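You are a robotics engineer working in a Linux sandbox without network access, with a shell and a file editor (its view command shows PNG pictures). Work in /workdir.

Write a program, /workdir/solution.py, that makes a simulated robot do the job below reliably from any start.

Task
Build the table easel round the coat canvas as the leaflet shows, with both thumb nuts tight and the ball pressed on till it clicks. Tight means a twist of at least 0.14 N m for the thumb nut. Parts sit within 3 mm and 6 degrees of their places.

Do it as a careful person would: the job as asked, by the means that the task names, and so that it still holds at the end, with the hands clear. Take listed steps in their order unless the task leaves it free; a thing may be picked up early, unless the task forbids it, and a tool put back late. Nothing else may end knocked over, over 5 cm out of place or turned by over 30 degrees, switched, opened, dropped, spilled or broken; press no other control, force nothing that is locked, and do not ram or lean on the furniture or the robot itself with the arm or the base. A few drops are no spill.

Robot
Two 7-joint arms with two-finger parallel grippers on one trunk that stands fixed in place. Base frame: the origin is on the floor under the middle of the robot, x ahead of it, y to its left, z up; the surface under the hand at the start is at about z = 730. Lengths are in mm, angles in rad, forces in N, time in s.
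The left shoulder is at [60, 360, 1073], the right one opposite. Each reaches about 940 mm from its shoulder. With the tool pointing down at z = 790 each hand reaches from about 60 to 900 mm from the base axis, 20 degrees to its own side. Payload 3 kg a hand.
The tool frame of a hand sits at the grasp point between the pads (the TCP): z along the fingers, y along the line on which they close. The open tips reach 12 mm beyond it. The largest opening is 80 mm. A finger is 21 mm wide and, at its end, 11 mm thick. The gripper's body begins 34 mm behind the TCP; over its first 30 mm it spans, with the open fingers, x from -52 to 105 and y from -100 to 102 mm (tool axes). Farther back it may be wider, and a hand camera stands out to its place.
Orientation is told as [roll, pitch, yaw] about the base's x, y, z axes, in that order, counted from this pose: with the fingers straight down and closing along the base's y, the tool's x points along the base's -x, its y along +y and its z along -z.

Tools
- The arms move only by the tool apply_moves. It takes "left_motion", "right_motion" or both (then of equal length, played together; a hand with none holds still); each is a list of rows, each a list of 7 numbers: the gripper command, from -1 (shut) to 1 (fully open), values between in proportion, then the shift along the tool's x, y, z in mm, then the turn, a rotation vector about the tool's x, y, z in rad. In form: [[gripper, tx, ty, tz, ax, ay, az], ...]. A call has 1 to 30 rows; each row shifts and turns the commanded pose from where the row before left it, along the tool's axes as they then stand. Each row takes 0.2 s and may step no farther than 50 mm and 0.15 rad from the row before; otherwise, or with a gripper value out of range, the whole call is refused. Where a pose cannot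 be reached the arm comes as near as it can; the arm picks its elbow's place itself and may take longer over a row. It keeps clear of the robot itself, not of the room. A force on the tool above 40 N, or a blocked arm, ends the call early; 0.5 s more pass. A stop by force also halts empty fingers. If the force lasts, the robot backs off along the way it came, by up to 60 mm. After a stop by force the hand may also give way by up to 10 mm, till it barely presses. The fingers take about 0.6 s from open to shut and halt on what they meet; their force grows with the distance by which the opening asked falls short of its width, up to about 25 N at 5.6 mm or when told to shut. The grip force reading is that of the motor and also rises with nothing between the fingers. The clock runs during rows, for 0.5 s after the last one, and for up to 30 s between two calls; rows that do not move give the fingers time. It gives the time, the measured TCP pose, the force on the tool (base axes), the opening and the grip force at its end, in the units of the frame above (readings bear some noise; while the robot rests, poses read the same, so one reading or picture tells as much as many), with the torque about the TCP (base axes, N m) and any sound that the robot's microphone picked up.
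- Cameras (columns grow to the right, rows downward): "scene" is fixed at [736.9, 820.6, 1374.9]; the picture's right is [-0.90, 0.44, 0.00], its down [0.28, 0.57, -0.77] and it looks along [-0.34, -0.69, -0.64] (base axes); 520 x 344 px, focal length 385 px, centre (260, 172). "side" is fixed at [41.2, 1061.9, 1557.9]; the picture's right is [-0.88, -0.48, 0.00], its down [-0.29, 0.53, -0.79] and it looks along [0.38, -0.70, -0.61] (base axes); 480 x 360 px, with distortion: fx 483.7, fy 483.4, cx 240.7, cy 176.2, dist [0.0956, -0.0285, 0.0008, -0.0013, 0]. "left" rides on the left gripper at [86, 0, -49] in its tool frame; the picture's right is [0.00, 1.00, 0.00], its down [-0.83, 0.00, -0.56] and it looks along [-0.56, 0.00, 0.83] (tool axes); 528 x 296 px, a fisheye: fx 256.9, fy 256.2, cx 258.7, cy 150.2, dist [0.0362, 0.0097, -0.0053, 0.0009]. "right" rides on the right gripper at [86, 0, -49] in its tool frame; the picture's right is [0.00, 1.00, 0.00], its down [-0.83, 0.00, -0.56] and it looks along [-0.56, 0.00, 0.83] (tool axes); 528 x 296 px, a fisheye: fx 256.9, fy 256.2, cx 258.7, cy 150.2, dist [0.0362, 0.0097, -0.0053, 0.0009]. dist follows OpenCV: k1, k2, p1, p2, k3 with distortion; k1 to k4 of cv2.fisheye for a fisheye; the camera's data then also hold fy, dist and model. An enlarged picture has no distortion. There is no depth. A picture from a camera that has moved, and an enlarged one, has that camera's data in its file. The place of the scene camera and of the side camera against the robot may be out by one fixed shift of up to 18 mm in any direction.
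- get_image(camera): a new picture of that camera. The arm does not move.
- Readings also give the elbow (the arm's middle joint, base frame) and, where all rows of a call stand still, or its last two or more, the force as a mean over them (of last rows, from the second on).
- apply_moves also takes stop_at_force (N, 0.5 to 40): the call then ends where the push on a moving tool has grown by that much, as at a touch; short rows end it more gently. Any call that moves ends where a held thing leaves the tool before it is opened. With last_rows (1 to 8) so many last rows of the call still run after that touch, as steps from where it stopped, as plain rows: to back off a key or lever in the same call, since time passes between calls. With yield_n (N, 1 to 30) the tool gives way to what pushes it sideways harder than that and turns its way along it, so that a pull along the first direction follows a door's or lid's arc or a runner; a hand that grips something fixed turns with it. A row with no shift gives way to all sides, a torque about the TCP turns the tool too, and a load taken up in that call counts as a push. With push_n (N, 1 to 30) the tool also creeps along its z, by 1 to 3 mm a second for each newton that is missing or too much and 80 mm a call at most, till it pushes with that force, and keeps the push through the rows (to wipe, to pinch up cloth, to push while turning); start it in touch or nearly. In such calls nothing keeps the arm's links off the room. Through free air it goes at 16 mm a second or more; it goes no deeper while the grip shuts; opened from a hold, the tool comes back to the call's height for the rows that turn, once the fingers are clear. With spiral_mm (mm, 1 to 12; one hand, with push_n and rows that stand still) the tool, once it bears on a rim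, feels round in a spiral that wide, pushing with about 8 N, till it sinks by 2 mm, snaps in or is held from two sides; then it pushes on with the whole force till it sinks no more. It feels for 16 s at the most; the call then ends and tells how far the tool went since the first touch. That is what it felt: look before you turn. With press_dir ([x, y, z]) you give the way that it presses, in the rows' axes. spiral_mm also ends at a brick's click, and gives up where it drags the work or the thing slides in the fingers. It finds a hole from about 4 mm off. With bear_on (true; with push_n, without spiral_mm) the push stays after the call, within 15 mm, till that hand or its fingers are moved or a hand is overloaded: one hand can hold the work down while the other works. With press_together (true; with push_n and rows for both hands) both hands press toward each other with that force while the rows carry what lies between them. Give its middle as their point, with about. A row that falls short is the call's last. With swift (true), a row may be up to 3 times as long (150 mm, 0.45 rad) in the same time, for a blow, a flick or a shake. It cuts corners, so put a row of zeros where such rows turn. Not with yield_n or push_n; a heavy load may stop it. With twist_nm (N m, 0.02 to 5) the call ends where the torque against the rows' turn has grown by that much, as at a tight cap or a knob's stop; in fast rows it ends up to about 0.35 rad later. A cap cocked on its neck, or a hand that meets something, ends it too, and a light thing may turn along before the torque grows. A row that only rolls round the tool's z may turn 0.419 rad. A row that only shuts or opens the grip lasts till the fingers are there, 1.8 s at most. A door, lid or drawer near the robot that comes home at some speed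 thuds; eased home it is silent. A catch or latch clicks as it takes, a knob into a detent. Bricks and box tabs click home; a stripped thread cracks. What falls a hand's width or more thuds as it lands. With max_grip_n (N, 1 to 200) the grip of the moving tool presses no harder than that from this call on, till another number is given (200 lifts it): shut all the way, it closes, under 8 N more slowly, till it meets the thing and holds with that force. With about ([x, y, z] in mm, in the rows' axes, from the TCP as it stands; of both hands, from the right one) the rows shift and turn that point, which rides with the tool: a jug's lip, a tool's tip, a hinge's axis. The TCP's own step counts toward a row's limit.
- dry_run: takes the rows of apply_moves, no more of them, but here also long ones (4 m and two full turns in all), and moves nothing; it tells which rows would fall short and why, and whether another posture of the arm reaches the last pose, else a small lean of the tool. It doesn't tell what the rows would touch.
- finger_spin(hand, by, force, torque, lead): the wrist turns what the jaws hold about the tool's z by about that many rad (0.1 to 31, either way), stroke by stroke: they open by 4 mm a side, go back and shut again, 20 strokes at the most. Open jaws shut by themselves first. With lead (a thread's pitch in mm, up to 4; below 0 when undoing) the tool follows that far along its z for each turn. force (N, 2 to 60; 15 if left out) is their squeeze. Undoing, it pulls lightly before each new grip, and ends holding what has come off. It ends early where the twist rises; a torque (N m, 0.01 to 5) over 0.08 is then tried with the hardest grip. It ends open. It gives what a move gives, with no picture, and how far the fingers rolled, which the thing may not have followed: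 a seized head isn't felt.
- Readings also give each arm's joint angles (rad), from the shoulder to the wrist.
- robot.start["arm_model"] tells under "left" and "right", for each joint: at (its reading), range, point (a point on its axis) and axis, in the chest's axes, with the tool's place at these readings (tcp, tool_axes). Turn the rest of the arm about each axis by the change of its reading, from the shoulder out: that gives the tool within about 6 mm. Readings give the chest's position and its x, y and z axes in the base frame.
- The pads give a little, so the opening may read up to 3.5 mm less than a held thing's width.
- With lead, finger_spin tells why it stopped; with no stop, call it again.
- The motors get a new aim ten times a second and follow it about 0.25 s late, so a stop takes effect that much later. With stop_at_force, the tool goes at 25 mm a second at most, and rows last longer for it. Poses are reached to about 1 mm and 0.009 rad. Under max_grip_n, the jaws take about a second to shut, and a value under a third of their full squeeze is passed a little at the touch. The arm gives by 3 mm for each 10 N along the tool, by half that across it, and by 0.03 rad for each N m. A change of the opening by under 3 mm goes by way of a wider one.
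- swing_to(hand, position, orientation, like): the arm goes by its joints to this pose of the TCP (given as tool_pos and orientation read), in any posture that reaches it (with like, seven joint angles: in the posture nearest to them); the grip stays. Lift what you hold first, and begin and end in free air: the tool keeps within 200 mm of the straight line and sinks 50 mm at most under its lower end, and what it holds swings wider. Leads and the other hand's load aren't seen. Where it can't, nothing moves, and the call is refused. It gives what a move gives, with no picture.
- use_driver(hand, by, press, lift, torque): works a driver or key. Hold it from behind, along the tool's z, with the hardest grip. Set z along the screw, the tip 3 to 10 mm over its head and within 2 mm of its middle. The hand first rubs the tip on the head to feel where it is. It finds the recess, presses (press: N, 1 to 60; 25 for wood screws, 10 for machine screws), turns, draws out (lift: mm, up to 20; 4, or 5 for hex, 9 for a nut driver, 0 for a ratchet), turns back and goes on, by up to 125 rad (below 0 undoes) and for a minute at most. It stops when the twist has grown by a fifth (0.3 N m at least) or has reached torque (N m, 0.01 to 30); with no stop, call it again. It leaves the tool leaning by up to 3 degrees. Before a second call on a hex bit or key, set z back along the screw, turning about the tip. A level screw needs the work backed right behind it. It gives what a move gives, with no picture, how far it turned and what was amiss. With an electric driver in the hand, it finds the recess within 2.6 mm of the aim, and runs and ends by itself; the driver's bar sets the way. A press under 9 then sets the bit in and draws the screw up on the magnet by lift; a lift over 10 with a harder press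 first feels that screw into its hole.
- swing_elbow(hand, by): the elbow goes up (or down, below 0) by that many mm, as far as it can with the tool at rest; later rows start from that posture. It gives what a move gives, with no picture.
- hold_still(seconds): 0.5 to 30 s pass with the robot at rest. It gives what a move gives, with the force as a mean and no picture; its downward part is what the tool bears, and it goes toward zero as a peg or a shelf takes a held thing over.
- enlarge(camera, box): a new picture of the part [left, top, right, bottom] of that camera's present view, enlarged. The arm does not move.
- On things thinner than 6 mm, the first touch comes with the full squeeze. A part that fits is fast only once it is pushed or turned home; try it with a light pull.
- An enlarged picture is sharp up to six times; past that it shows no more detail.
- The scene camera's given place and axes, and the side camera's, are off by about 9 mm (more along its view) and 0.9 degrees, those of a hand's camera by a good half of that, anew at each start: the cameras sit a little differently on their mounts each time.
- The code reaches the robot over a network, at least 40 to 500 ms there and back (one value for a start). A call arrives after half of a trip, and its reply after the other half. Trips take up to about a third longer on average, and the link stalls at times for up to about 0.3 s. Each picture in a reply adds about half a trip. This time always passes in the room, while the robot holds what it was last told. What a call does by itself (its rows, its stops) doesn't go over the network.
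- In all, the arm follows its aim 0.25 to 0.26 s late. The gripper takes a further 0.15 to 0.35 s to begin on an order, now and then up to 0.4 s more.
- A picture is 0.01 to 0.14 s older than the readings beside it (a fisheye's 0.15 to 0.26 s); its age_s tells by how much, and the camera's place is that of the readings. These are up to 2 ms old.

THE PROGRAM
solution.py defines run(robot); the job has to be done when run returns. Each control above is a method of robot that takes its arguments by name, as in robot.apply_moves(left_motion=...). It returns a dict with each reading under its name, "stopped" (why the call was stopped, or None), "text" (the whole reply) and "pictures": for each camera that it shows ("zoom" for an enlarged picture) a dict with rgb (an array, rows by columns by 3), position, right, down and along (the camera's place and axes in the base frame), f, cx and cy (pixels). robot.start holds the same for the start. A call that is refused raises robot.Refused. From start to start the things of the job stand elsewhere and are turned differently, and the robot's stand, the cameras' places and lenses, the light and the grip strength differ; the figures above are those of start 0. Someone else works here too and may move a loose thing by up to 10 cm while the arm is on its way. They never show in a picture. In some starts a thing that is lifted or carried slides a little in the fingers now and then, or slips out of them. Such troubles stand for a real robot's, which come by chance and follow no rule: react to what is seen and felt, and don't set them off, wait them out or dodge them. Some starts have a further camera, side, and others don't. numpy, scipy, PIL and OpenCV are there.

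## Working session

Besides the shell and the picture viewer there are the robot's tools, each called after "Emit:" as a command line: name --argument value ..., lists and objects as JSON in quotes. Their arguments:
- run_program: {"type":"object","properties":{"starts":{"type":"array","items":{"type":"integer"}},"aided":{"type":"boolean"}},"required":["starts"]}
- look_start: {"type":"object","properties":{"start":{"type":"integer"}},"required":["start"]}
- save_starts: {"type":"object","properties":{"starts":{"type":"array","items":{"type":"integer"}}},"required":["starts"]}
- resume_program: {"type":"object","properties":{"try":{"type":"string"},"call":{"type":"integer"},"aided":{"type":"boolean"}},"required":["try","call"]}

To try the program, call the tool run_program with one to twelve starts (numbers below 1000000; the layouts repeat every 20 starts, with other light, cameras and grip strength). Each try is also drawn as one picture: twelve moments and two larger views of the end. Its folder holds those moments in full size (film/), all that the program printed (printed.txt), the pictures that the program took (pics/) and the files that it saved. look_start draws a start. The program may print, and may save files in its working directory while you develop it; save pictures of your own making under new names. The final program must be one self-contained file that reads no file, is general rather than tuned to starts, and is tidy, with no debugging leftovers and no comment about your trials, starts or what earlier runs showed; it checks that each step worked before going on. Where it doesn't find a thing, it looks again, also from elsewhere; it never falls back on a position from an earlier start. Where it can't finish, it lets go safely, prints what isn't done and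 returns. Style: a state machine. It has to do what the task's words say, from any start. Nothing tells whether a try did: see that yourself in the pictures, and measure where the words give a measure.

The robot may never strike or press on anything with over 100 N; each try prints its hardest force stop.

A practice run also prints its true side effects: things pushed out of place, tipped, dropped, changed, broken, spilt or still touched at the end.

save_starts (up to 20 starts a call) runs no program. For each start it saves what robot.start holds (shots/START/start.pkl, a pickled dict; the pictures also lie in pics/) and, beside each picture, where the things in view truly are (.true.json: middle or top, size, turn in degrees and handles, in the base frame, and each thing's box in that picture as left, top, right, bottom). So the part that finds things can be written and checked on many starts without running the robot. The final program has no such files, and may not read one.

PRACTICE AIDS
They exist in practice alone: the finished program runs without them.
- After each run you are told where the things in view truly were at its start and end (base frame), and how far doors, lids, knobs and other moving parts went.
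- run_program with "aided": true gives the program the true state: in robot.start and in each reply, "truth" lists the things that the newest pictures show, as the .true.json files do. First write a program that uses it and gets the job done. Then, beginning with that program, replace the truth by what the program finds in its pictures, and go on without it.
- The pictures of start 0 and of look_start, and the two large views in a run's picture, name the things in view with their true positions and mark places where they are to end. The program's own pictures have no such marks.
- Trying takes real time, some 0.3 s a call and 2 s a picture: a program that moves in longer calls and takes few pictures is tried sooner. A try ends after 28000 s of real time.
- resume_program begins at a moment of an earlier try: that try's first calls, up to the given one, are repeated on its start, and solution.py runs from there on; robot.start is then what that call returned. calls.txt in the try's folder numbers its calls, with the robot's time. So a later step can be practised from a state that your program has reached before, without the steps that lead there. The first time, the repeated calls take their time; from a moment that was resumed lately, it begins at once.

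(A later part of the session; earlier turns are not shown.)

```bash
cd /workdir; ls runs/037_start63/pics | head -70 | tr '\n' ' '; cat runs/037_start63/pics/$(ls runs/037_start63/pics | grep zoom.json | head -1); echo; for d in runs/03[247]_*; do echo $d $(grep -m1 "fixed" $d/log.txt | cut -d' ' -f4-) ; grep -m1 " world " $d/log.txt | sed 's/.*world//; s/array//g' | tr -s ' '; done | paste - - | cut -c6-250
```

```text
000_left.json 000_left.png 000_right.json 000_right.png 000_scene.json 000_scene.png 000_side.json 000_side.png 007_zoom.json 007_zoom.png 008_zoom.json 008_zoom.png 009_zoom.json 009_zoom.png 010_zoom.json 010_zoom.png 015_zoom.json 015_zoom.png 016_zoom.json 016_zoom.png 020_zoom.json 020_zoom.png 021_zoom.json 021_zoom.png 024_zoom.json 024_zoom.png 025_zoom.json 025_zoom.png 030_zoom.json 030_zoom.png 031_zoom.json 031_zoom.png 035_zoom.json 035_zoom.png 036_zoom.json 036_zoom.png 040_zoom.json 040_zoom.png 041_zoom.json 041_zoom.png 045_zoom.json 045_zoom.png 048_zoom.json 048_zoom.png 052_zoom.json 052_zoom.png 055_zoom.json 055_zoom.png 063_zoom.json 063_zoom.png 066_zoom.json 066_zoom.png 070_zoom.json 070_zoom.png 078_zoom.json 078_zoom.png 081_zoom.json 081_zoom.png 085_zoom.json 085_zoom.png 088_zoom.json 088_zoom.png 092_zoom.json 092_zoom.png 095_zoom.json 095_zoom.png 099_zoom.json 099_zoom.png 103_zoom.json 103_zoom.png {"position": [319.7, 260.2, 1286.8], "right": [-0.0006, 1.0, -0.0006], "down": [0.8794, 0.0008, 0.4761], "along": [0.4761, -0.0002, -0.8794], "f": 280.9, "cx": 459.3, "cy": 266.7, "age_s": 0.188}
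032_start21 [686.23 -21.62 732.9 0. 0. 0.03] 1 12	 [689.29 -20.58 737.87 -0. 0. 0.13] [737.46 -20.06 738.07 0. 0. 0.07] [] [([ 0.34, 1.74, 8.98, 0.65, -0.22, 0.05]), ([ 3.95, 5.86, -13.84, 0.1 , 0.45, -0.17])]
032_start23 [591.4 128.87 731.13 -0. 0. 0.06] 1 12	 [589.82 129.41 737.97 -0. 0. 0.05] [637.97 129.86 738.19 -0. 0. 0.02] [] [([ 7.35, 1.77, -0.09, -0.17, 0.2 , 0.44]), ([ -5.75, -2.86, -13.24, -0.4 , 0.31, 0.13])]
032_start25 [539.98 180.82 730.58 0. 0. 0.07] 1 12	 [539.71 179.69 737.63 -0. 0. 0.1 ] [587.96 180.15 737.91 0. -0. 0.08] [] [([ 1.53, 4.26, -4.34, 0.37, 0.22, 0.18]), ([-1.69, -1.34, -6.7 , 0. , -0.66, 0.21])]
032_start30 [637.1 83.96 734.35 0. 0. 0.1 ] 1 12	 [640. 79.72 737.78 -0. 0. 0.14] [688.09 80.16 738.08 0. -0. 0.12] [] [([ -2.69, 3.16, -10.29, -0.01, -0.24, -0.2 ]), ([-2.87, -0.68, 7.62, -0.37, 0.2 , -0.01])]
032_start31 [640.46 81.12 739.78 0. 0. 0.11] 1 12	 [639.14 79.69 737.93 -0. 0. 0.15] [687.3 80.1 738.15 0. 0. 0.13] [] [([ 0.7 , -5.5 , -4.2 , -0.18, -0.4 , -0.19]), ([-1.51, -2.6 , 8.65, -0.27, -0.2 , 0.6 ])]
032_start32 [487.37 29.42 736.99 -0. 0. 0.12] 1 12	 [488.93 29.87 737.22 -0. 0. 0.1 ] [537.22 30.3 737.51 0. -0. 0.05] ['rail'] [([ 0.5 , 1.03, -0.07, -0.26, 0.53, 0.52]), ([ 1.72, -2.32, 2.52, -0.3 , 0.1 , 0.74])]
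032_start33 [581.98 -19.3 741.14 -0. 0. 0.14] 1 12	 [589.41 -19.98 737.75 -0. 0. 0.12] [637.53 -19.51 738.08 0. -0. 0.08] [] [([ 0.38, -0.96, 2.47, -0.22, 0.3 , 0.91]), ([-0.12, 5.57, 11.53, -0.24, 0.69, 0.22])]
032_start34 [584.67 85.43 745.34 0. 0. 0.13] 1 12	 [589.54 79.43 738.29 -0. 0. 0.18] [637.72 79.98 738.54 0. 0. 0.11] [] [([-5.1 , -1.8 , 7.87, 0.23, 0.24, 0. ]), ([-4.65, -0.9 , 12.5 , -0.54, -0.38, -0.03])]
032_start35 [687.15 133.21 733.43 -0. 0. 0.07] 1 12	 [689.77 129.77 737.96 -0. 0. 0.08] [738.02 130.09 738.25 -0. -0. 0.03] [] [([-1.98, 5.17, -5.28, -0.07, 0.05, -0.12]), ([-2.31, 0.15, 1.37, -0.11, 0.03, -0.06])]
032_start38 [488.64 81.43 735.65 -0. 0. 0.06] 1 12	 [489.63 79.58 738.17 -0. 0. 0.09] [537.78 79.63 738.64 -0. 0. 0.09] [] [([-4.7 , -0.66, -1.67, 0.34, 0.16, 0.47]), ([ 4.92, 0.89, -0.97, -0.32, 0.09, -0.17])]
034_start40 [542.02 183.28 731.54 0. 0. 0.12] 1 12	 [539.37 179.68 737.95 -0. 0. 0.11] [587.75 180.18 738.18 0. -0. 0.08] [] [([-3.38, 0.85, -9.15, 0.31, 0.03, -0.4 ]), ([-1.38, -3.31, -3.32, -0.47, -0.03, -0.38])]
034_start42 [634.5 -21.03 728.06 -0. 0. 0.1 ] 1 12	 [639.33 -20.15 737.9 -0. 0. 0.07] [687.59 -19.73 738.17 0. -0. 0.02] [] [([ 2.96, 8.55, 1.3 , -0.05, 0.15, 0.03]), ([ 0.78, 4.64, -13.2 , -0.17, 0.42, 0.07])]
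034_start44 [632.25 78.99 743.69 0. 0. -0.01] 1 12	 [639.68 79.73 737.71 -0. 0. 0.04] [687.95 80.07 738.01 0. 0. 0.03] [] [([6.24, 2.67, 8.88, 0.04, 0.15, 0.11]), ([-2.99, 0.79, 10.67, -0.35, -0.7 , -0.36])]
034_start46 [636.49 83.21 737.28 0. -0. 0.11] 1 12	 [639.81 79.27 737.85 -0. 0. 0.15] [687.96 79.84 738.1 0. -0. 0.1 ] [] [([-6.32, 3.34, 0. , -0.41, 0.04, 0.36]), ([ 0.77, -2.28, 3.39, 0.1 , -0.2 , -0.14])]
034_start47 [636.26 130.79 740.21 0. 0. 0.1 ] 1 12	 [639.62 129.34 737.87 -0. 0. 0.2 ] [687.8 130. 738.11 0. -0. 0.14] [] [([-1.41, -0.01, 7.76, 0.23, -0.06, 0.93]), ([ 0.76, -0.43, 1.65, 0.31, 0.06, -0.44])]
034_start48 [638.26 -66.25 733.82 0. 0. 0.13] 1 12	 [639.25 -70.67 737.45 -0. 0. 0.16] [687.44 -70.12 737.8 -0. -0. 0.12] [] [([-4.79, 3.34, 2.95, -0.41, 0.17, 0.3 ]), ([-2.06, -1.32, -7.19, 0.36, -0.13, 0.48])]
034_start49 [492.79 -23.54 732.67 0. 0. 0.14] 1 12	 [489.06 -20.08 738.04 -0. 0. 0.08] [537.42 -19.66 738.3 0. -0. 0.06] [] [([ 5.54, -6.16, -8.49, -0.54, -0.28, -0.25]), ([ 3.24, 0.95, -3.81, -0.39, -0.02, -0.21])]
034_start56 [586.66 30.08 735.14 0. 0. 0.1 ] 1 12	 [589.93 29.36 737.7 -0. 0. 0.16] [637.99 29.94 737.93 0. -0. 0.12] [] [([ 3.14, 1.19, -0.69, 0.43, 0.11, 0.41]), ([-1.76, 2.3 , 0.1 , -0.29, -0.3 , -0.14])]
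034_start57 [639.41 131.95 731.06 -0. 0. 0.16] 1 12	 [639.46 129.26 737.99 -0. 0. 0.19] [687.58 129.91 738.21 0. 0. 0.12] [] [([-2.95, 1.04, -7.7 , -0.06, 0.1 , -0.02]), ([ 0.81, 0.15, -3.59, 0.04, 0.13, 0.03])]
034_start59 [486.65 -20.57 738.41 0. 0. 0.13] 1 12	 [489.84 -20.2 738.26 -0. 0. 0.15] [537.91 -19.61 738.55 0. -0. 0.1 ] [] [([ 1.64, -4.56, 5.9 , -0.56, 0.08, 0.01]), ([ 2.05, 4.25, -1.92, 0.11, -0.11, -0.11])]
037_start60 [540.23 179.7 732.12 0. -0. 0.09] 1 12	 [539.32 179.77 737.73 -0. 0. 0.06] [587.44 180.18 738. 0. -0. 0.04] [] [([ 1.3 , 1.03, -1.05, 0.29, -0.28, 0.64]), ([ 0.8 , -2.19, -8.3 , 0.01, -0.04, 0.17])]
037_start61 [682.79 -21.19 734.37 -0. 0. 0.16] 1 12	 [689.71 -20.68 737.45 -0. 0. 0.19] [737.81 -20.07 737.71 0. -0. 0.13] [] [([ 1.23, 4.85, -0.83, -0.15, 0.27, -0.2 ]), ([ 0.96, 4.45, 2.91, -0.07, 0.19, 0.45])]
037_start62 [636.87 -20.21 735.58 0. 0. 0.14] 1 12	 [639.44 -20.01 737.69 -0. 0. 0.11] [687.6 -19.53 737.95 0. -0. 0.08] [] [([-0.14, 2.12, -1.58, 0.45, 0.14, 0.1 ]), ([2.7 , 0.14, 1.45, 0.04, 0.27, 0. ])]
037_start63 [605.27 123.87 741.19 0. -0. 0.4 ] 1 12	 [598.34 123.15 739.41 -0. 0. 0.22] [647.01 125.16 739.49 -0. -0. -0.17] ['peg', 'nut', 'nut', 'ball', 'pot', 'brush'] [([ 1.51, 4.32, 10.24, 0.46, -0.79, -0.07]), ([ 0.4 , -21.28, -1.82, -4.23
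037_start64 [640.19 83.95 729.75 -0. -0. 0.09] 1 12	 [639.36 80.35 737.52 -0. 0. 0.05] [687.65 80.71 737.81 0. 0. 0.02] [] [([ 1.57, 2.02, -19.4 , 0.1 , -0. , 0.14]), ([-6.62, 0.29, 5.81, 0.1 , 0.34, -0.27])]
037_start65 [536.77 181.35 733.12 0. -0. 0.1 ] 1 12	 [539.17 179.68 738.01 -0. 0. 0.08] [587.37 180.16 738.22 0. -0. 0.06] [] [([ 1.66, 2.06, -6.02, -0.3 , -0.2 , -0.16]), ([-3.02, 1.45, 1.43, 0.16, 0.14, 0.58])]
037_start69 [487.68 -24.39 737.54 0. 0. 0.09] 1 12	 [489.82 -20.59 738.26 -0. 0. 0.13] [538. -20.04 738.51 -0. -0. 0.08] [] [([ 0.78, 0.78, 11.94, 0.01, -0.1 , -0.38]), ([ 7.94, -0.53, -9.9 , 0.14, 0.19, 0.49])]
037_start70 [637.15 83.28 733.82 0. 0. 0.07] 1 12	 [639.86 79.76 737.8 -0. 0. 0.11] [687.99 80.23 738.07 0. -0. 0.08] [] [([-4.78, 4.87, 5. , -0.34, 0.01, 0.01]), ([-0.48, -1.03, -8.8 , 0. , -0.33, -0.15])]
037_start72 [490.78 33.25 735.04 0. -0. 0.09] 1 12	 [489.09 30.05 736.92 -0. 0. 0.1 ] [537.21 30.43 737.22 0. 0. 0.06] [] [([-0.04, -4.69, -3.93, 0.27, 0.06, 0.14]), ([-4.58, -2.66, -0.03, 0.35, 0.16, 0.27])]
037_start74 [586.43 82.08 737.16 0. 0. 0.1 ] 1 12	 [589.37 79.51 737.56 -0. 0. 0.14] [637.45 80.05 737.78 0. -0. 0.08] [] [([-1.73, -0.57, 7.7 , -0.3 , -0.13, -0.37]), ([-1.02, 1.69, -4.01, 0.04, 0.02, -0.59])]
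037_start75 [690.37 133.95 737.39 -0. 0. 0.07] False 12	 [689.27 129.5 738.02 -0. 0. 0.1 ] [737.65 129.81 738.54 -0. 0. 0.12] ['drawer'] [([-5.07, 1.91, 10.36, -0.75, 0.17, -0.09]), ([-0.15, -1.02, -9.16, 0.61, 0.25, 0.15])]
```

```bash
cd /workdir; ls; wc -l src/*.py; df -h /workdir | tail -1; ls runs | tail -15
```

```text
build.py
dev
pics
runs
shots
solution.py
src
start0
view
   233 src/a_geometry.py
   152 src/b_parts.py
   330 src/c_vision.py
   304 src/d_arms.py
   317 src/e_world.py
   340 src/f_search.py
   241 src/g_scout.py
   386 src/h_grips.py
   158 src/i_steps.py
   242 src/j_handling.py
   475 src/k_builder.py
  3178 total
/dev/vda        252G   19G   63G  23% /
035_start59
036_start44
036_start57
036_start59
037_start60
037_start61
037_start62
037_start63
037_start64
037_start65
037_start69
037_start70
037_start72
037_start74
037_start75
```

```bash
cd /workdir; cat src/c_vision.py
```

```text
# ---------------------------------------------------------------------------
# Pictures, and fitting a shape's edges to them
# ---------------------------------------------------------------------------

TONE = 64
CAMERA_ERROR = (6, 6, 6, 0.012, 0.012, 0.012)          # mm and rad, of a camera on its mount
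VIEW_ERROR = (0.15, 0.15, 0.15, 0.0007, 0.0007, 0.0007)   # of one picture as a whole


class Camera:
    """How a hand's camera differs from what the robot states of it, and how well that is known."""

    def __init__(self):
        self.offset, self.known = np.eye(4), certainty(CAMERA_ERROR)


class View:
    """An undistorted picture with its camera's pose (x right, y down, z along)."""

    def __init__(self, picture, camera):
        self.rgb, self.camera = np.asarray(picture['rgb']), camera
        self.middle = np.array([picture['cx'], picture['cy']], float)
        self.given, self.f = camera_pose(picture), float(picture['f'])
        self.size = np.array(self.rgb.shape[1::-1])
        self.screens = []
        self._cache = {}
        self.correct()

    def correct(self, error=np.zeros(6)):
        self.pose = self.given @ self.camera.offset @ frame(error[:3], rot(error[3:]))

    @property
    def eye(self):
        return self.pose[:3, 3]

    def project(self, points):
        q = (np.asarray(points, float) - self.eye) @ self.pose[:3, :3]
        return self.f * q[..., :2] / np.maximum(q[..., 2:], 1.0) + self.middle

    def project_sheet(self, points):
        """The same for an array of rows and columns, but faster."""
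        K = np.array([[self.f, 0, self.middle[0]], [0, self.f, self.middle[1]], [0, 0, 1]])
        q = cv2.transform(points.astype(np.float32), K @ inv(self.pose)[:3])
        return q[..., :2] / np.maximum(q[..., 2:], 1)

    def ray(self, pixels):
        xy = (np.asarray(pixels, float) - self.middle) / self.f
        return np.concatenate([xy, np.ones_like(xy[..., :1])], -1) @ self.pose[:3, :3].T

    def at_height(self, pixels, z):
        ray = self.ray(pixels)
        return self.eye + ray * (z - self.eye[2]) / ray[..., 2:]

    def scale(self, point):
        """Pixels to the mm at a point."""
        return self.f / np.maximum((point - self.eye) @ self.pose[:3, 2], 20.0)

    def contains(self, pixels, margin=0):
        inside = (pixels >= margin) & (pixels <= self.size - 1 - margin)
        return inside[..., 0] & inside[..., 1]

    def hidden(self, points, others=()):
        """Which points lie behind the hands or the other things."""
        return screened(self.eye, points, [*self.screens, *others])

    def tones(self, blur):
        """The picture smoothed, in steps of 1/TONE."""
        if blur not in self._cache:
            self._cache[blur] = cv2.GaussianBlur(TONE * self.rgb.astype(np.int16), (0, 0), blur)
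        return self._cache[blur]


def screened(eye, points, solids):
    """Which points cannot be seen from eye for the solids, a list of (shape, pose)."""
    hidden = np.zeros(len(points), bool)
    rays = points - eye
    for shape, T in solids if len(points) else ():
        centre = apply(T, shape.centre) - eye
        s = np.clip(rays @ centre / (rays ** 2).sum(1), 0, 1)
        near = np.linalg.norm(s[:, None] * rays - centre, axis=1) < shape.radius
        if near.any():
            back = inv(T)
            hidden[near] |= shape.blocks(apply(back, eye), apply(back, points[near]))
    return hidden


def camera_pose(picture):
    axes = np.column_stack([picture['right'], picture['down'], picture['along']])
    u, _, vt = np.linalg.svd(axes.astype(float))
    return frame(picture['position'], u @ vt)


def sample(image, pixels):
    pixels = pixels.astype(np.float32)
    return cv2.remap(image, pixels[..., 0], pixels[..., 1], cv2.INTER_LINEAR,
                     borderMode=cv2.BORDER_REPLICATE)


def visible_edges(shape, pose, view, others=()):
    """A shape's edge points in a view: in its own axes, as pixels, and their normals."""
    centre = apply(pose, shape.centre)
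    if not view.contains(view.project(centre), -2 * shape.radius * view.scale(centre)):
        return np.zeros((0, 3)), np.zeros((0, 2)), np.zeros((0, 2))
    points, tangents = shape.edges(apply(inv(pose), view.eye))
    world = apply(pose, points)
    pixels = view.project(world)
    along = view.project(world + tangents @ pose[:3, :3].T) - pixels
    keep = view.contains(pixels, 3) & (np.linalg.norm(along, axis=1) > 0.25 * view.scale(pose[:3, 3]))
    keep[keep] = ~view.hidden(world[keep], others)
    along = unit(along[keep])
    return points[keep], pixels[keep], np.column_stack([-along[:, 1], along[:, 0]])


def nearest_edges(view, pixels, normals, reach):
    """Offset (pixels) and strength of the picture's edge across each point."""
    step = max(0.7, reach / 10)
    k = np.arange(-np.ceil(reach / step) - 2, np.ceil(reach / step) + 3) * step
    image = view.tones(0.6 if step < 1 else 1.0 if step < 2 else 1.8)
    across = pixels[:, None] + k[None, :, None] * normals[:, None]
    along = max(1.5, step) * np.column_stack([normals[:, 1], -normals[:, 0]])[:, None]
    profile = sum(sample(image, across + s * along).astype(np.float32) for s in (-1, 0, 1)) / (3 * TONE) + 25
    change = (profile[:, 2:] - profile[:, :-2]) / cv2.blur(profile, (9, 1), borderType=cv2.BORDER_REPLICATE)[:, 1:-1]
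    change = np.linalg.norm(2 * change - change.mean(2, keepdims=True), axis=2)     # colour counts above brightness
    left, mid, right = change[:, :-2], change[:, 1:-1], change[:, 2:]
    merit = np.sqrt(mid) * np.exp(-0.5 * (k[2:-2] / reach) ** 2) * ((mid >= left) & (mid >= right))
    rows, best = np.arange(len(pixels)), merit.argmax(1)
    a, b, c = left[rows, best], mid[rows, best], right[rows, best]
    offset = k[2:-2][best] + step * np.clip(0.5 * (c - a) / np.maximum(2 * b - a - c, 1e-6), -0.5, 0.5)
    return offset, np.where(merit[rows, best] > 0, np.clip((b - 0.025) / 0.15, 0, 1), 0)


def pixel_rates(view, world, normals):
    """How far each pixel moves along its normal for a shift of its point."""
    q = (world - view.eye) @ view.pose[:3, :3]
    slope = -(normals * q[:, :2]).sum(1) / q[:, 2]
    return (view.f / q[:, 2:] * np.column_stack([normals, slope])) @ view.pose[:3, :3].T


def edge_misses(shape, pose, view, reach, others):
    """A shape's visible edge points, the directions in which they miss the picture's edges, by how many mm,
    and how strong and how finely drawn those edges are; None if there are no such points.
    """
    points, pixels, normals = visible_edges(shape, pose, view, others)
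    if not len(points):
        return None
    offset, strength = nearest_edges(view, pixels, normals, max(reach * view.scale(apply(pose, shape.centre)), 1.5))
    world = apply(pose, points)
    scale = view.scale(world)
    return world, pixel_rates(view, world, normals) / scale[:, None], offset / scale, strength, scale


def nudge(pose, centre, step):
    """Shift a pose by step[:3] and turn it about centre by step[3:]."""
    R = rot(step[3:])
    return frame(R @ (pose[:3, 3] - centre) + centre + step[:3], R @ pose[:3, :3])


def difference(shape, pose, other):
    """The nudge about a shape's centre that takes it from the other pose to this one."""
    return np.r_[apply(pose, shape.centre) - apply(other, shape.centre), rotvec(pose @ inv(other))]


def robust_step(J, residual, weight, spread, prior, drift):
    """Weighted least squares that pays little heed to outliers."""
    step = np.zeros(J.shape[1])
    for _ in range(4):
        w = weight / (1 + ((residual - J @ step) / spread) ** 2)
        step = np.linalg.solve((J.T * w) @ J + prior, (J.T * w) @ residual - prior @ drift)
    return step


def fit(shape, pose, views, reaches=(4, 2.5, 1.5, 1, 0.6, 0.6), sigma=(10, 10, 10, 0.3, 0.3, 0.3),
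        others=()):
    """Move a pose till the shape's edges lie on those of the views.

    reaches: how far (mm) edges are sought in each round; sigma: how far the
    pose is expected to be off along and about the three axes, or its certainty.
    """
    first = pose
    prior = sigma if np.ndim(sigma) == 2 else certainty(sigma)
    for reach in reaches:
        centre = apply(pose, shape.centre)
        found = list(filter(None, (edge_misses(shape, pose, view, reach, others) for view in views)))
        if not found:
            break
        world, rates, misses, strength, scale = map(np.concatenate, zip(*found))
        step = robust_step(np.hstack([rates, np.cross(world - centre, rates)]), misses,
                           strength / (0.3 ** 2 + scale ** -2), 0.35 * reach, prior, difference(shape, pose, first))
        pose = nudge(pose, centre, step)
    return pose


def agreement(shape, pose, views, others=(), within=0.5):
    """The share of a shape's visible edges that the views bear out, and their number."""
    found = []
    for view in views:
        points, pixels, normals = visible_edges(shape, pose, view, others)
        if len(points):
            near = max(within * view.scale(apply(pose, shape.centre)), 1.2)
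            offset, strength = nearest_edges(view, pixels, normals, 1.5 * near)
            found.append(np.sqrt(strength) * np.exp(-0.5 * (offset / near) ** 2))
    found = np.concatenate(found) if found else np.zeros(0)
    return found.sum() / (len(found) + 3), len(found)


def edge_map(view, blur):
    """Along which way edges run at each pixel, as the cosine and sine of twice their angle; 0 where there are none."""
    down, across = np.gradient(np.log(view.tones(1.0).astype(np.float32) / TONE + 25), axis=(0, 1))
    slope = across + 1j * down
    slope = 2 * slope - slope.mean(2, keepdims=True)
    way = (slope ** 2).sum(2) / ((np.abs(slope) ** 2).sum(2) + 0.03 ** 2)
    return cv2.GaussianBlur(np.dstack([way.real, way.imag]).astype(np.float32), (0, 0), blur)


def slides(pivot, normal, reach, angle):
    """Many small moves in the plane across one of a pivot's axes: shifts within reach, and turns about that axis."""
    across, steps = swing(Z, normal)[:, :2], np.arange(-reach, reach + 1, 3)
    shifts = np.array([frame(across @ shift) for shift in itertools.product(steps, steps)])
    turns = np.array([turn(a * normal) for a in np.linspace(-angle, angle, 15)])
    return pivot @ (shifts[:, None] @ turns).reshape(-1, 4, 4) @ inv(pivot)


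def scan(shape, pose, moves, views, others, count=4):
    """The poses, after the few of many moves, that lay a shape's edges best along the views' edges."""
    poses, scores = moves @ pose, np.zeros(len(moves))

    def placed(points):
        return points @ poses[:, :3, :3].transpose(0, 2, 1) + poses[:, None, :3, 3]

    for view in views:
        points, _, normals = visible_edges(shape, pose, view, others)
        if len(points):
            pixels, doubled = view.project_sheet(placed(points)), (normals @ (1, 1j)) ** 2
            ways = sample(edge_map(view, 1.2 * view.scale(apply(pose, shape.centre))), pixels)
            scores += ((ways[..., 0] * doubled.real + ways[..., 1] * doubled.imag) * view.contains(pixels)).sum(1)
    corners, best = placed(shape.vertices[::1 + len(shape.vertices) // 16]), []
    for _ in range(count):
        best.append(poses[scores.argmax()])
        scores[np.linalg.norm(corners - corners[scores.argmax()], axis=2).max(1) < 5] = -np.inf
    return best


def lever(offset):
    """Turns a nudge about one point into the same nudge about another, that lies at an offset from it."""
    A = np.eye(6)
    A[:3, 3:] = np.cross(offset, np.eye(3))
    return A


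def certainty(sigma, thing=None, axes=None):
    """The weights of a pose's six errors, from how large they may be along and about some axes."""
    A = np.eye(6) if axes is None else np.kron(np.eye(2), axes[:3, :3].T) @ lever(axes[:3, 3] - thing.centre)
    return A.T @ np.diag(1 / np.square(sigma, dtype=float)) @ A


def best_fit(shape, starts, views, others, sigma, margin=0.0):
    """The best of the fits from several starting poses, and its agreement. The first has a head start of margin."""
    fits = [fit(shape, pose, views, (4, 3, 2, 1.5, 1), sigma, others) for pose in starts]
    shares = np.array([agreement(shape, pose, views, others, 0.7)[0] for pose in fits])
    best = shares.argmax() if shares.max() > shares[0] + margin else 0
    return fits[best], shares[best]


# A thing is at about this place in its parent's axes (or in the base's, if that is None), with this certainty.
Tie = namedtuple('Tie', 'thing parent place weights')


def edge_equations(thing, view, reach, screens):
    """For each edge point of a thing: its rates for errors of the camera and of the thing, its miss and weight."""
    others = [(other.shape, other.pose) for other in screens if other is not thing]
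    found = edge_misses(thing.shape, thing.pose, view, reach, others)
    if not found:
        return None
    (world, rates, misses, strength, scale), R = found, view.pose[:3, :3]
    seeing = -np.hstack([rates @ R, np.cross(world - view.eye, rates) @ R])
    J = np.hstack([seeing, seeing, rates, np.cross(world - thing.centre, rates)])
    return J, misses, strength / (0.8 ** 2 + scale ** -2)


def adjust(ties, views, reaches, screens):
    """Fit the tied things, the cameras' mounts and each picture's own small error together."""
    things = list(dict.fromkeys(tie.thing for tie in ties))
    cameras = list(dict.fromkeys(view.camera for view in views))
    at = {key: np.arange(6 * i, 6 * i + 6) for i, key in enumerate([*cameras, *views, *things])}
    fixed = block_diag(*[camera.known for camera in cameras], *[certainty(VIEW_ERROR)] * len(views),
                       np.zeros((6 * len(things),) * 2))
    moved = np.zeros(len(fixed))
    for reach in reaches:
        prior, pull = fixed.copy(), -fixed @ moved
        for thing, parent, place, weights in ties:
            J = np.zeros((6, len(fixed)))
            J[:, at[thing]] = np.eye(6)
            if parent:
                J[:, at[parent]], place = -lever(thing.centre - parent.centre), parent.pose @ place
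            prior += J.T @ weights @ J
            pull -= J.T @ weights @ difference(thing.shape, thing.pose, place)
        blocks = [(np.r_[at[view.camera], at[view], at[thing]], edge_equations(thing, view, reach, screens))
                  for view in views for thing in things]
        step = np.zeros(len(fixed))
        for _ in range(4):
            H, g = prior.copy(), pull.copy()
            for columns, (J, miss, weight) in (block for block in blocks if block[1]):
                weighted = J.T * (weight / (1 + ((miss - J @ step[columns]) / (0.4 * reach)) ** 2))
                H[np.ix_(columns, columns)] += weighted @ J
                g[columns] += weighted @ miss
            step = np.linalg.solve(H, g)
        moved += step
        for camera in cameras:
            camera.offset = camera.offset @ frame(step[at[camera]][:3], rot(step[at[camera]][3:]))
        for view in views:
            view.correct(moved[at[view]])
        for thing in things:
            thing.pose = nudge(thing.pose, thing.centre, step[at[thing]])
    spread = np.linalg.inv(H)
    for camera in cameras:
        camera.known = np.linalg.inv(spread[np.ix_(at[camera], at[camera])])


def calibrate(things, views, reaches):
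    """Find anew how the cameras sit on the hands, from pictures of the mat and of things that rest on it."""
    mat, ties = things[0], []
    for view in views:
        view.camera.known = certainty(CAMERA_ERROR)
    for thing in things:
        tilt = 1e-5 if thing.kind in ('mat', 'box') else 0.03
        ties.append(Tie(thing, None, thing.pose, certainty((20, 20, 20, tilt, tilt, 0.1))))
        if thing.kind == 'box':
            place = inv(mat.pose) @ thing.pose
            ties.append(Tie(thing, mat, shifted(place, -place[2, 3] * Z), certainty((99, 99, 0.1, 9, 9, 9))))
    adjust(ties, views, reaches, [thing for thing in things if thing.kind == 'box'])
```

```bash
cd /workdir; cat src/g_scout.py
```

```text
# ---------------------------------------------------------------------------
# Looking about with the hands' cameras
# ---------------------------------------------------------------------------

LOOSE = ('upright', 'upright', 'peg', 'peg', 'ledge', 'rail', 'nut', 'nut', 'mast', 'clamp', 'ball',
         'drawer', 'pot', 'brush')
CANVAS_STAND = frame((130, -275, 0))                   # on the mat
# Where the cameras stand over the mat, for each hand.
STATIONS = (((-240, 170), (-10, 170), (-130, -40)), ((-240, -300), (-10, -310), (-130, -140)))
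# The views that tell how a camera sits on its hand: azimuth, elevation, distance.
ROUND_THE_BOX = ((-60, 50, 270), (-75, 30, 180), (0, 30, 270), (0, 55, 160), (75, 30, 180), (60, 50, 270), (0, 84, 270))


def direction(azimuth, elevation):
    """From a thing toward a viewer; azimuth 0 is the robot's side of it (degrees)."""
    a, e = azimuth * DEG, elevation * DEG
    return np.array([-np.cos(a) * np.cos(e), np.sin(a) * np.cos(e), np.sin(e)])


def outline_points(thing):
    return apply(thing.pose, thing.shape.cloud[::1 + len(thing.shape.cloud) // 40])


class Scout:
    """Finds the things on the table and keeps their poses up to date."""

    def __init__(self, rig, world):
        self.rig, self.world = rig, world
        self.box = None
        self.sweeps = 0

    def take_turn(self, arm):
        """Send the other arm out of the way."""
        park(self.world, self.rig.other(arm))
        return arm

    def nearer_arm(self, point):
        return min(self.rig.arms, key=lambda arm: np.linalg.norm(arm.chain.points[1] - point))

    def first_look(self):
        """Find the mat from high up."""
        world, views = self.world, []
        for arm in self.rig.arms:
            arm.move(shifted(arm.pose, 60 * Z), pace=20)
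        for ahead, aside in ((400, 260), (500, 340), (300, 200)):
            for arm in self.rig.arms[::-1]:
                travel(world, arm, frame((ahead, 0, TABLE_HEIGHT + 500) + aside * arm.outward, TOOL_DOWN)
                       @ turn(0.1 * Y))
            for arm, y in itertools.product(self.rig.arms, (-260, 260)):
                views.append(arm.picture(arm.pose[:3, 3] * (1, 1, 0) + (220, y, TABLE_HEIGHT), 900))
            pose = find_mat(views)
            if pose is not None:
                world.mat = world.add('mat', pose)
                world.add('room', pose)
                return views
        raise Trouble('the work mat is not in sight')

    def sweep(self):
        """Pictures of the whole table, from other places each time."""
        views, phase = [], 2.4 * self.sweeps
        stray = 70 * min(self.sweeps, 1) * np.array([np.cos(phase), np.sin(phase)])
        self.sweeps += 1
        for arm, stations in zip(self.rig.arms, STATIONS):
            self.take_turn(arm)
            for station in stations:
                pose = frame(apply(self.world.mat.pose, (*(station + stray), 400)) + 86 * X, TOOL_DOWN) @ turn(0.12 * Y)
                inward = unit((arm.chain.points[1] - pose[:3, 3]) * (1, 1, 0))
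                choices = [shifted(pose, d * inward) for d in range(0, 400, 15)]
                pose = choices[np.argmin(np.maximum(arm.chain.solve(np.array(choices))[1], 1.0))]
                if try_travel(self.world, arm, pose):
                    views += [arm.picture(pose[:3, 3] + (50, y, -400), 470) for y in (-170, 170)]
        return views

    def table_area(self):
        return apply(self.world.mat.pose, (70, -110, 0)), (300, 560)

    def find_prints(self, views):
        """Set out the room, the leaflet and the canvas anew round the mat; tells whether they were seen."""
        world, mat = self.world, self.world.mat.pose
        canvas = find_canvas(views, mat @ CANVAS_STAND, 0.5)
        if canvas is None:
            return False
        world.things = [thing for thing in world.things if thing.kind not in ('room', 'leaflet', 'canvas')]
        world.add('room', mat)
        world.add('leaflet', find_print('leaflet', views, mat @ frame((240, 0, -MAT_THICKNESS)), (72, 150, 21))[1])
        world.add('canvas', canvas)
        return True

    def views_from(self, arm, stations, things, size):
        """Pictures of some things, from as near as the hand gets to each azimuth, elevation and distance."""
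        points, views = np.vstack([outline_points(thing) for thing in things]), []
        self.take_turn(arm)
        for azimuth, elevation, distance in stations:
            wish = direction(azimuth, elevation)
            if go_and_see(self.world, arm, points, distance,
                          lambda directions: 3 * np.linalg.norm(directions - wish, axis=1), things):
                views.append(arm.picture((points.min(0) + points.max(0)) / 2, size))
        return views

    def survey(self):
        """Find everything, and calibrate the cameras on it."""
        world = self.world
        first, views = self.first_look(), []
        for _ in range(3):
            views += self.sweep()
            calibrate([world.mat], views, (16, 12, 10, 8, 6, 4, 3, 2))
            for view in first:
                view.correct()
            found = self.find_prints(views + first) and find_parts(
                world, ['box'], views + first, world.screens(), *self.table_area())
            note('fixed', p6(world.mat.pose), found and len(found), len(views))  # dev
            if found:
                break
            snap('fixed', views + first, [(SHAPES['mat'], world.mat.pose)])  # dev
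        else:
            raise Trouble('the box or the canvas is not in sight')
        self.box = world.add('box', level(found[0][1]))
        for arm in self.rig.arms[::-1]:
            views += self.views_from(arm, ROUND_THE_BOX, [self.box], 290)
        calibrate([world.mat, self.box], views, (10, 8, 6, 5, 4, 3, 3, 2, 2, 1.5))
        self.find_prints(views)
        self.add_found(views, *self.table_area())
        sturdy = [part for part in world.loose() if MATERIAL.get(part.kind) == 'beech']
        calibrate([world.mat, self.box, *sturdy], views, (3, 2, 2, 1.5, 1, 1))
        self.search_blind_spots(views)

    def missing(self):
        return list((Counter(LOOSE) - Counter(thing.kind for thing in self.world.things)).elements())

    def add_found(self, views, middle, half):
        for kind, pose in find_parts(self.world, self.missing(), views, self.world.screens(), middle, half):
            self.world.add(kind, pose)

    def search_blind_spots(self, views):
        """While parts are missing, look at the places that the views show worst."""
        world, (middle, half) = self.world, self.table_area()
        spots = middle + [(x, y, 0) for x in range(-half[0], half[0], 20) for y in range(-half[1], half[1], 20)]
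        reach = np.min([np.linalg.norm(spots - arm.chain.points[1], axis=1) for arm in self.rig.arms], 0)
        spots = spots[world.on_table(spots) & (reach < 900)] + 6 * Z
        spots = spots[~screened(middle + 1e5 * Z, spots, self.world.screens())]
        shown = np.linalg.norm(spots - self.box.centre, axis=1) / 400
        for _ in range(4):
            if not self.missing():
                return
            for view in views:
                seen = view.contains(view.project(spots), 10) & ~view.hidden(spots, self.world.screens())
                shown += seen * unit(view.eye - spots)[:, 2] ** 2
            patch = np.linalg.norm(spots - spots[shown.argmin()], axis=1) < 80
            shown[patch] += 1.5
            views = self.look_round(spots[patch], 300, 260)
            self.add_found(views, spots[patch].mean(0), (130, 130))

    def look_round(self, points, size, distance, but=()):
        """Two pictures of some points, from well separated directions if the hand gets there."""
        views, middle = [], points.mean(0)
        arm = self.take_turn(self.nearer_arm(middle))

        def dislike(directions):
            cost = 0.4 * np.abs(directions[:, 2] - (0.9 if views else 0.62))
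            return cost + sum(5 * np.maximum(directions @ unit(view.eye - middle) - 0.62, 0) for view in views)

        for _ in range(2):
            if go_and_see(self.world, arm, points, distance, dislike, but, elevations=(84, 68, 54, 41)):
                views.append(arm.picture(middle, size))
        return views

    def inspect(self, part):
        """Look closely at a loose part and renew its pose; gives the views, or None if it is gone."""
        radius = part.shape.radius
        views = self.look_round(outline_points(part), 2 * radius + 50, max(170, 2.6 * radius), [part])
        others = self.world.screens(part)
        if part.kind == 'canvas':
            share, pose = find_print('canvas', views, self.world.stood(part.pose), (6, 6, 3), others)
            found = [('canvas', pose)] * bool(share > 0.6)
        else:
            kinds = ['peg', 'nut'] if MATERIAL[part.kind] == 'brass' else [part.kind]
            found = [(kind, lay_flat(self.world, kind, pose, views, others)) for kind, pose in
                     find_parts(self.world, kinds, views, others, part.centre, (radius + 30,) * 2, part)]
        if not found:
            return None
        before = part.centre
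        part.kind, part.pose = found[0]
        for near in self.world.loose():
            if 0 < np.linalg.norm(near.centre - part.centre) < radius + near.shape.radius + 30:
                near.pose = fit(near.shape, near.pose, views, (3, 2, 1.5, 1), (1.5, 1.5, 0.3, 0.003, 0.003, 0.02),
                                self.world.screens(near))
        return views if np.linalg.norm(part.centre - before) < 15 else self.inspect(part)

    def take_stock(self):
        """Forget where the loose parts were, and find them all anew."""
        views = self.sweep()
        self.world.things = [thing for thing in self.world.things if thing.built_in or thing.kind == 'canvas']
        self.add_found(views, *self.table_area())
        self.search_blind_spots(views)

    def look_for(self, part):
        """Forget where a part was, and search round that place."""
        if part.kind == 'canvas':
            return self.look_for_canvas(part)
        self.world.things.remove(part)
        middle = np.r_[part.centre[:2], self.world.floor(part.centre)]
        patch = middle + [(x, y, 10) for x in range(-90, 91, 45) for y in range(-90, 91, 45)]
        self.add_found(self.look_round(patch, 420, 330), middle, (190, 190))

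    def look_for_canvas(self, canvas):
        """Search from the front for the canvas standing upright, round its last place and round its stand."""
        for place in (self.world.stood(canvas.pose), self.world.mat.pose @ CANVAS_STAND):
            canvas.pose = place
            views = self.views_from(self.nearer_arm(canvas.centre), ((-35, 35, 380), (35, 35, 380)), [canvas], 430)
            snap('canvas', views, [(canvas.shape, place)])  # dev
            pose = find_canvas(views, place, 0.6, self.world.screens(canvas))
            if pose is not None:
                canvas.pose = self.world.stood(pose)
                return

    def find_box(self):
        """The box's pose, searched for round its last place."""
        middle = self.box.pose[:3, 3]
        patch = middle + [(x, y, 30) for x in (-130, 0, 130) for y in (-130, 0, 130)]
        views = self.look_round(patch, 560, 420, self.world.standing())
        others = [(part.shape, part.pose) for part in self.world.loose()]
        for _, pose in find_parts(self.world, ['box'], views, others, middle, (220, 220), self.box):
            return level(shifted(pose, (middle[2] - pose[2, 3]) * Z))
        raise Trouble('the box is not in sight')

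    def find(self, kind, near):
        """A loose part of a kind, freshly seen, with the views of it."""
        swept = False
        for _ in range(6):
            parts = [part for part in self.world.loose() if part.kind == kind]
            if parts:
                part = min(parts, key=lambda part: np.linalg.norm(part.centre - near))
                views = self.inspect(part)
                if not views:
                    self.look_for(part)
                elif part.kind == kind:
                    return part, views
            elif not swept:
                swept = True
                self.take_stock()
        raise Trouble(f'no {kind} is in sight')
```

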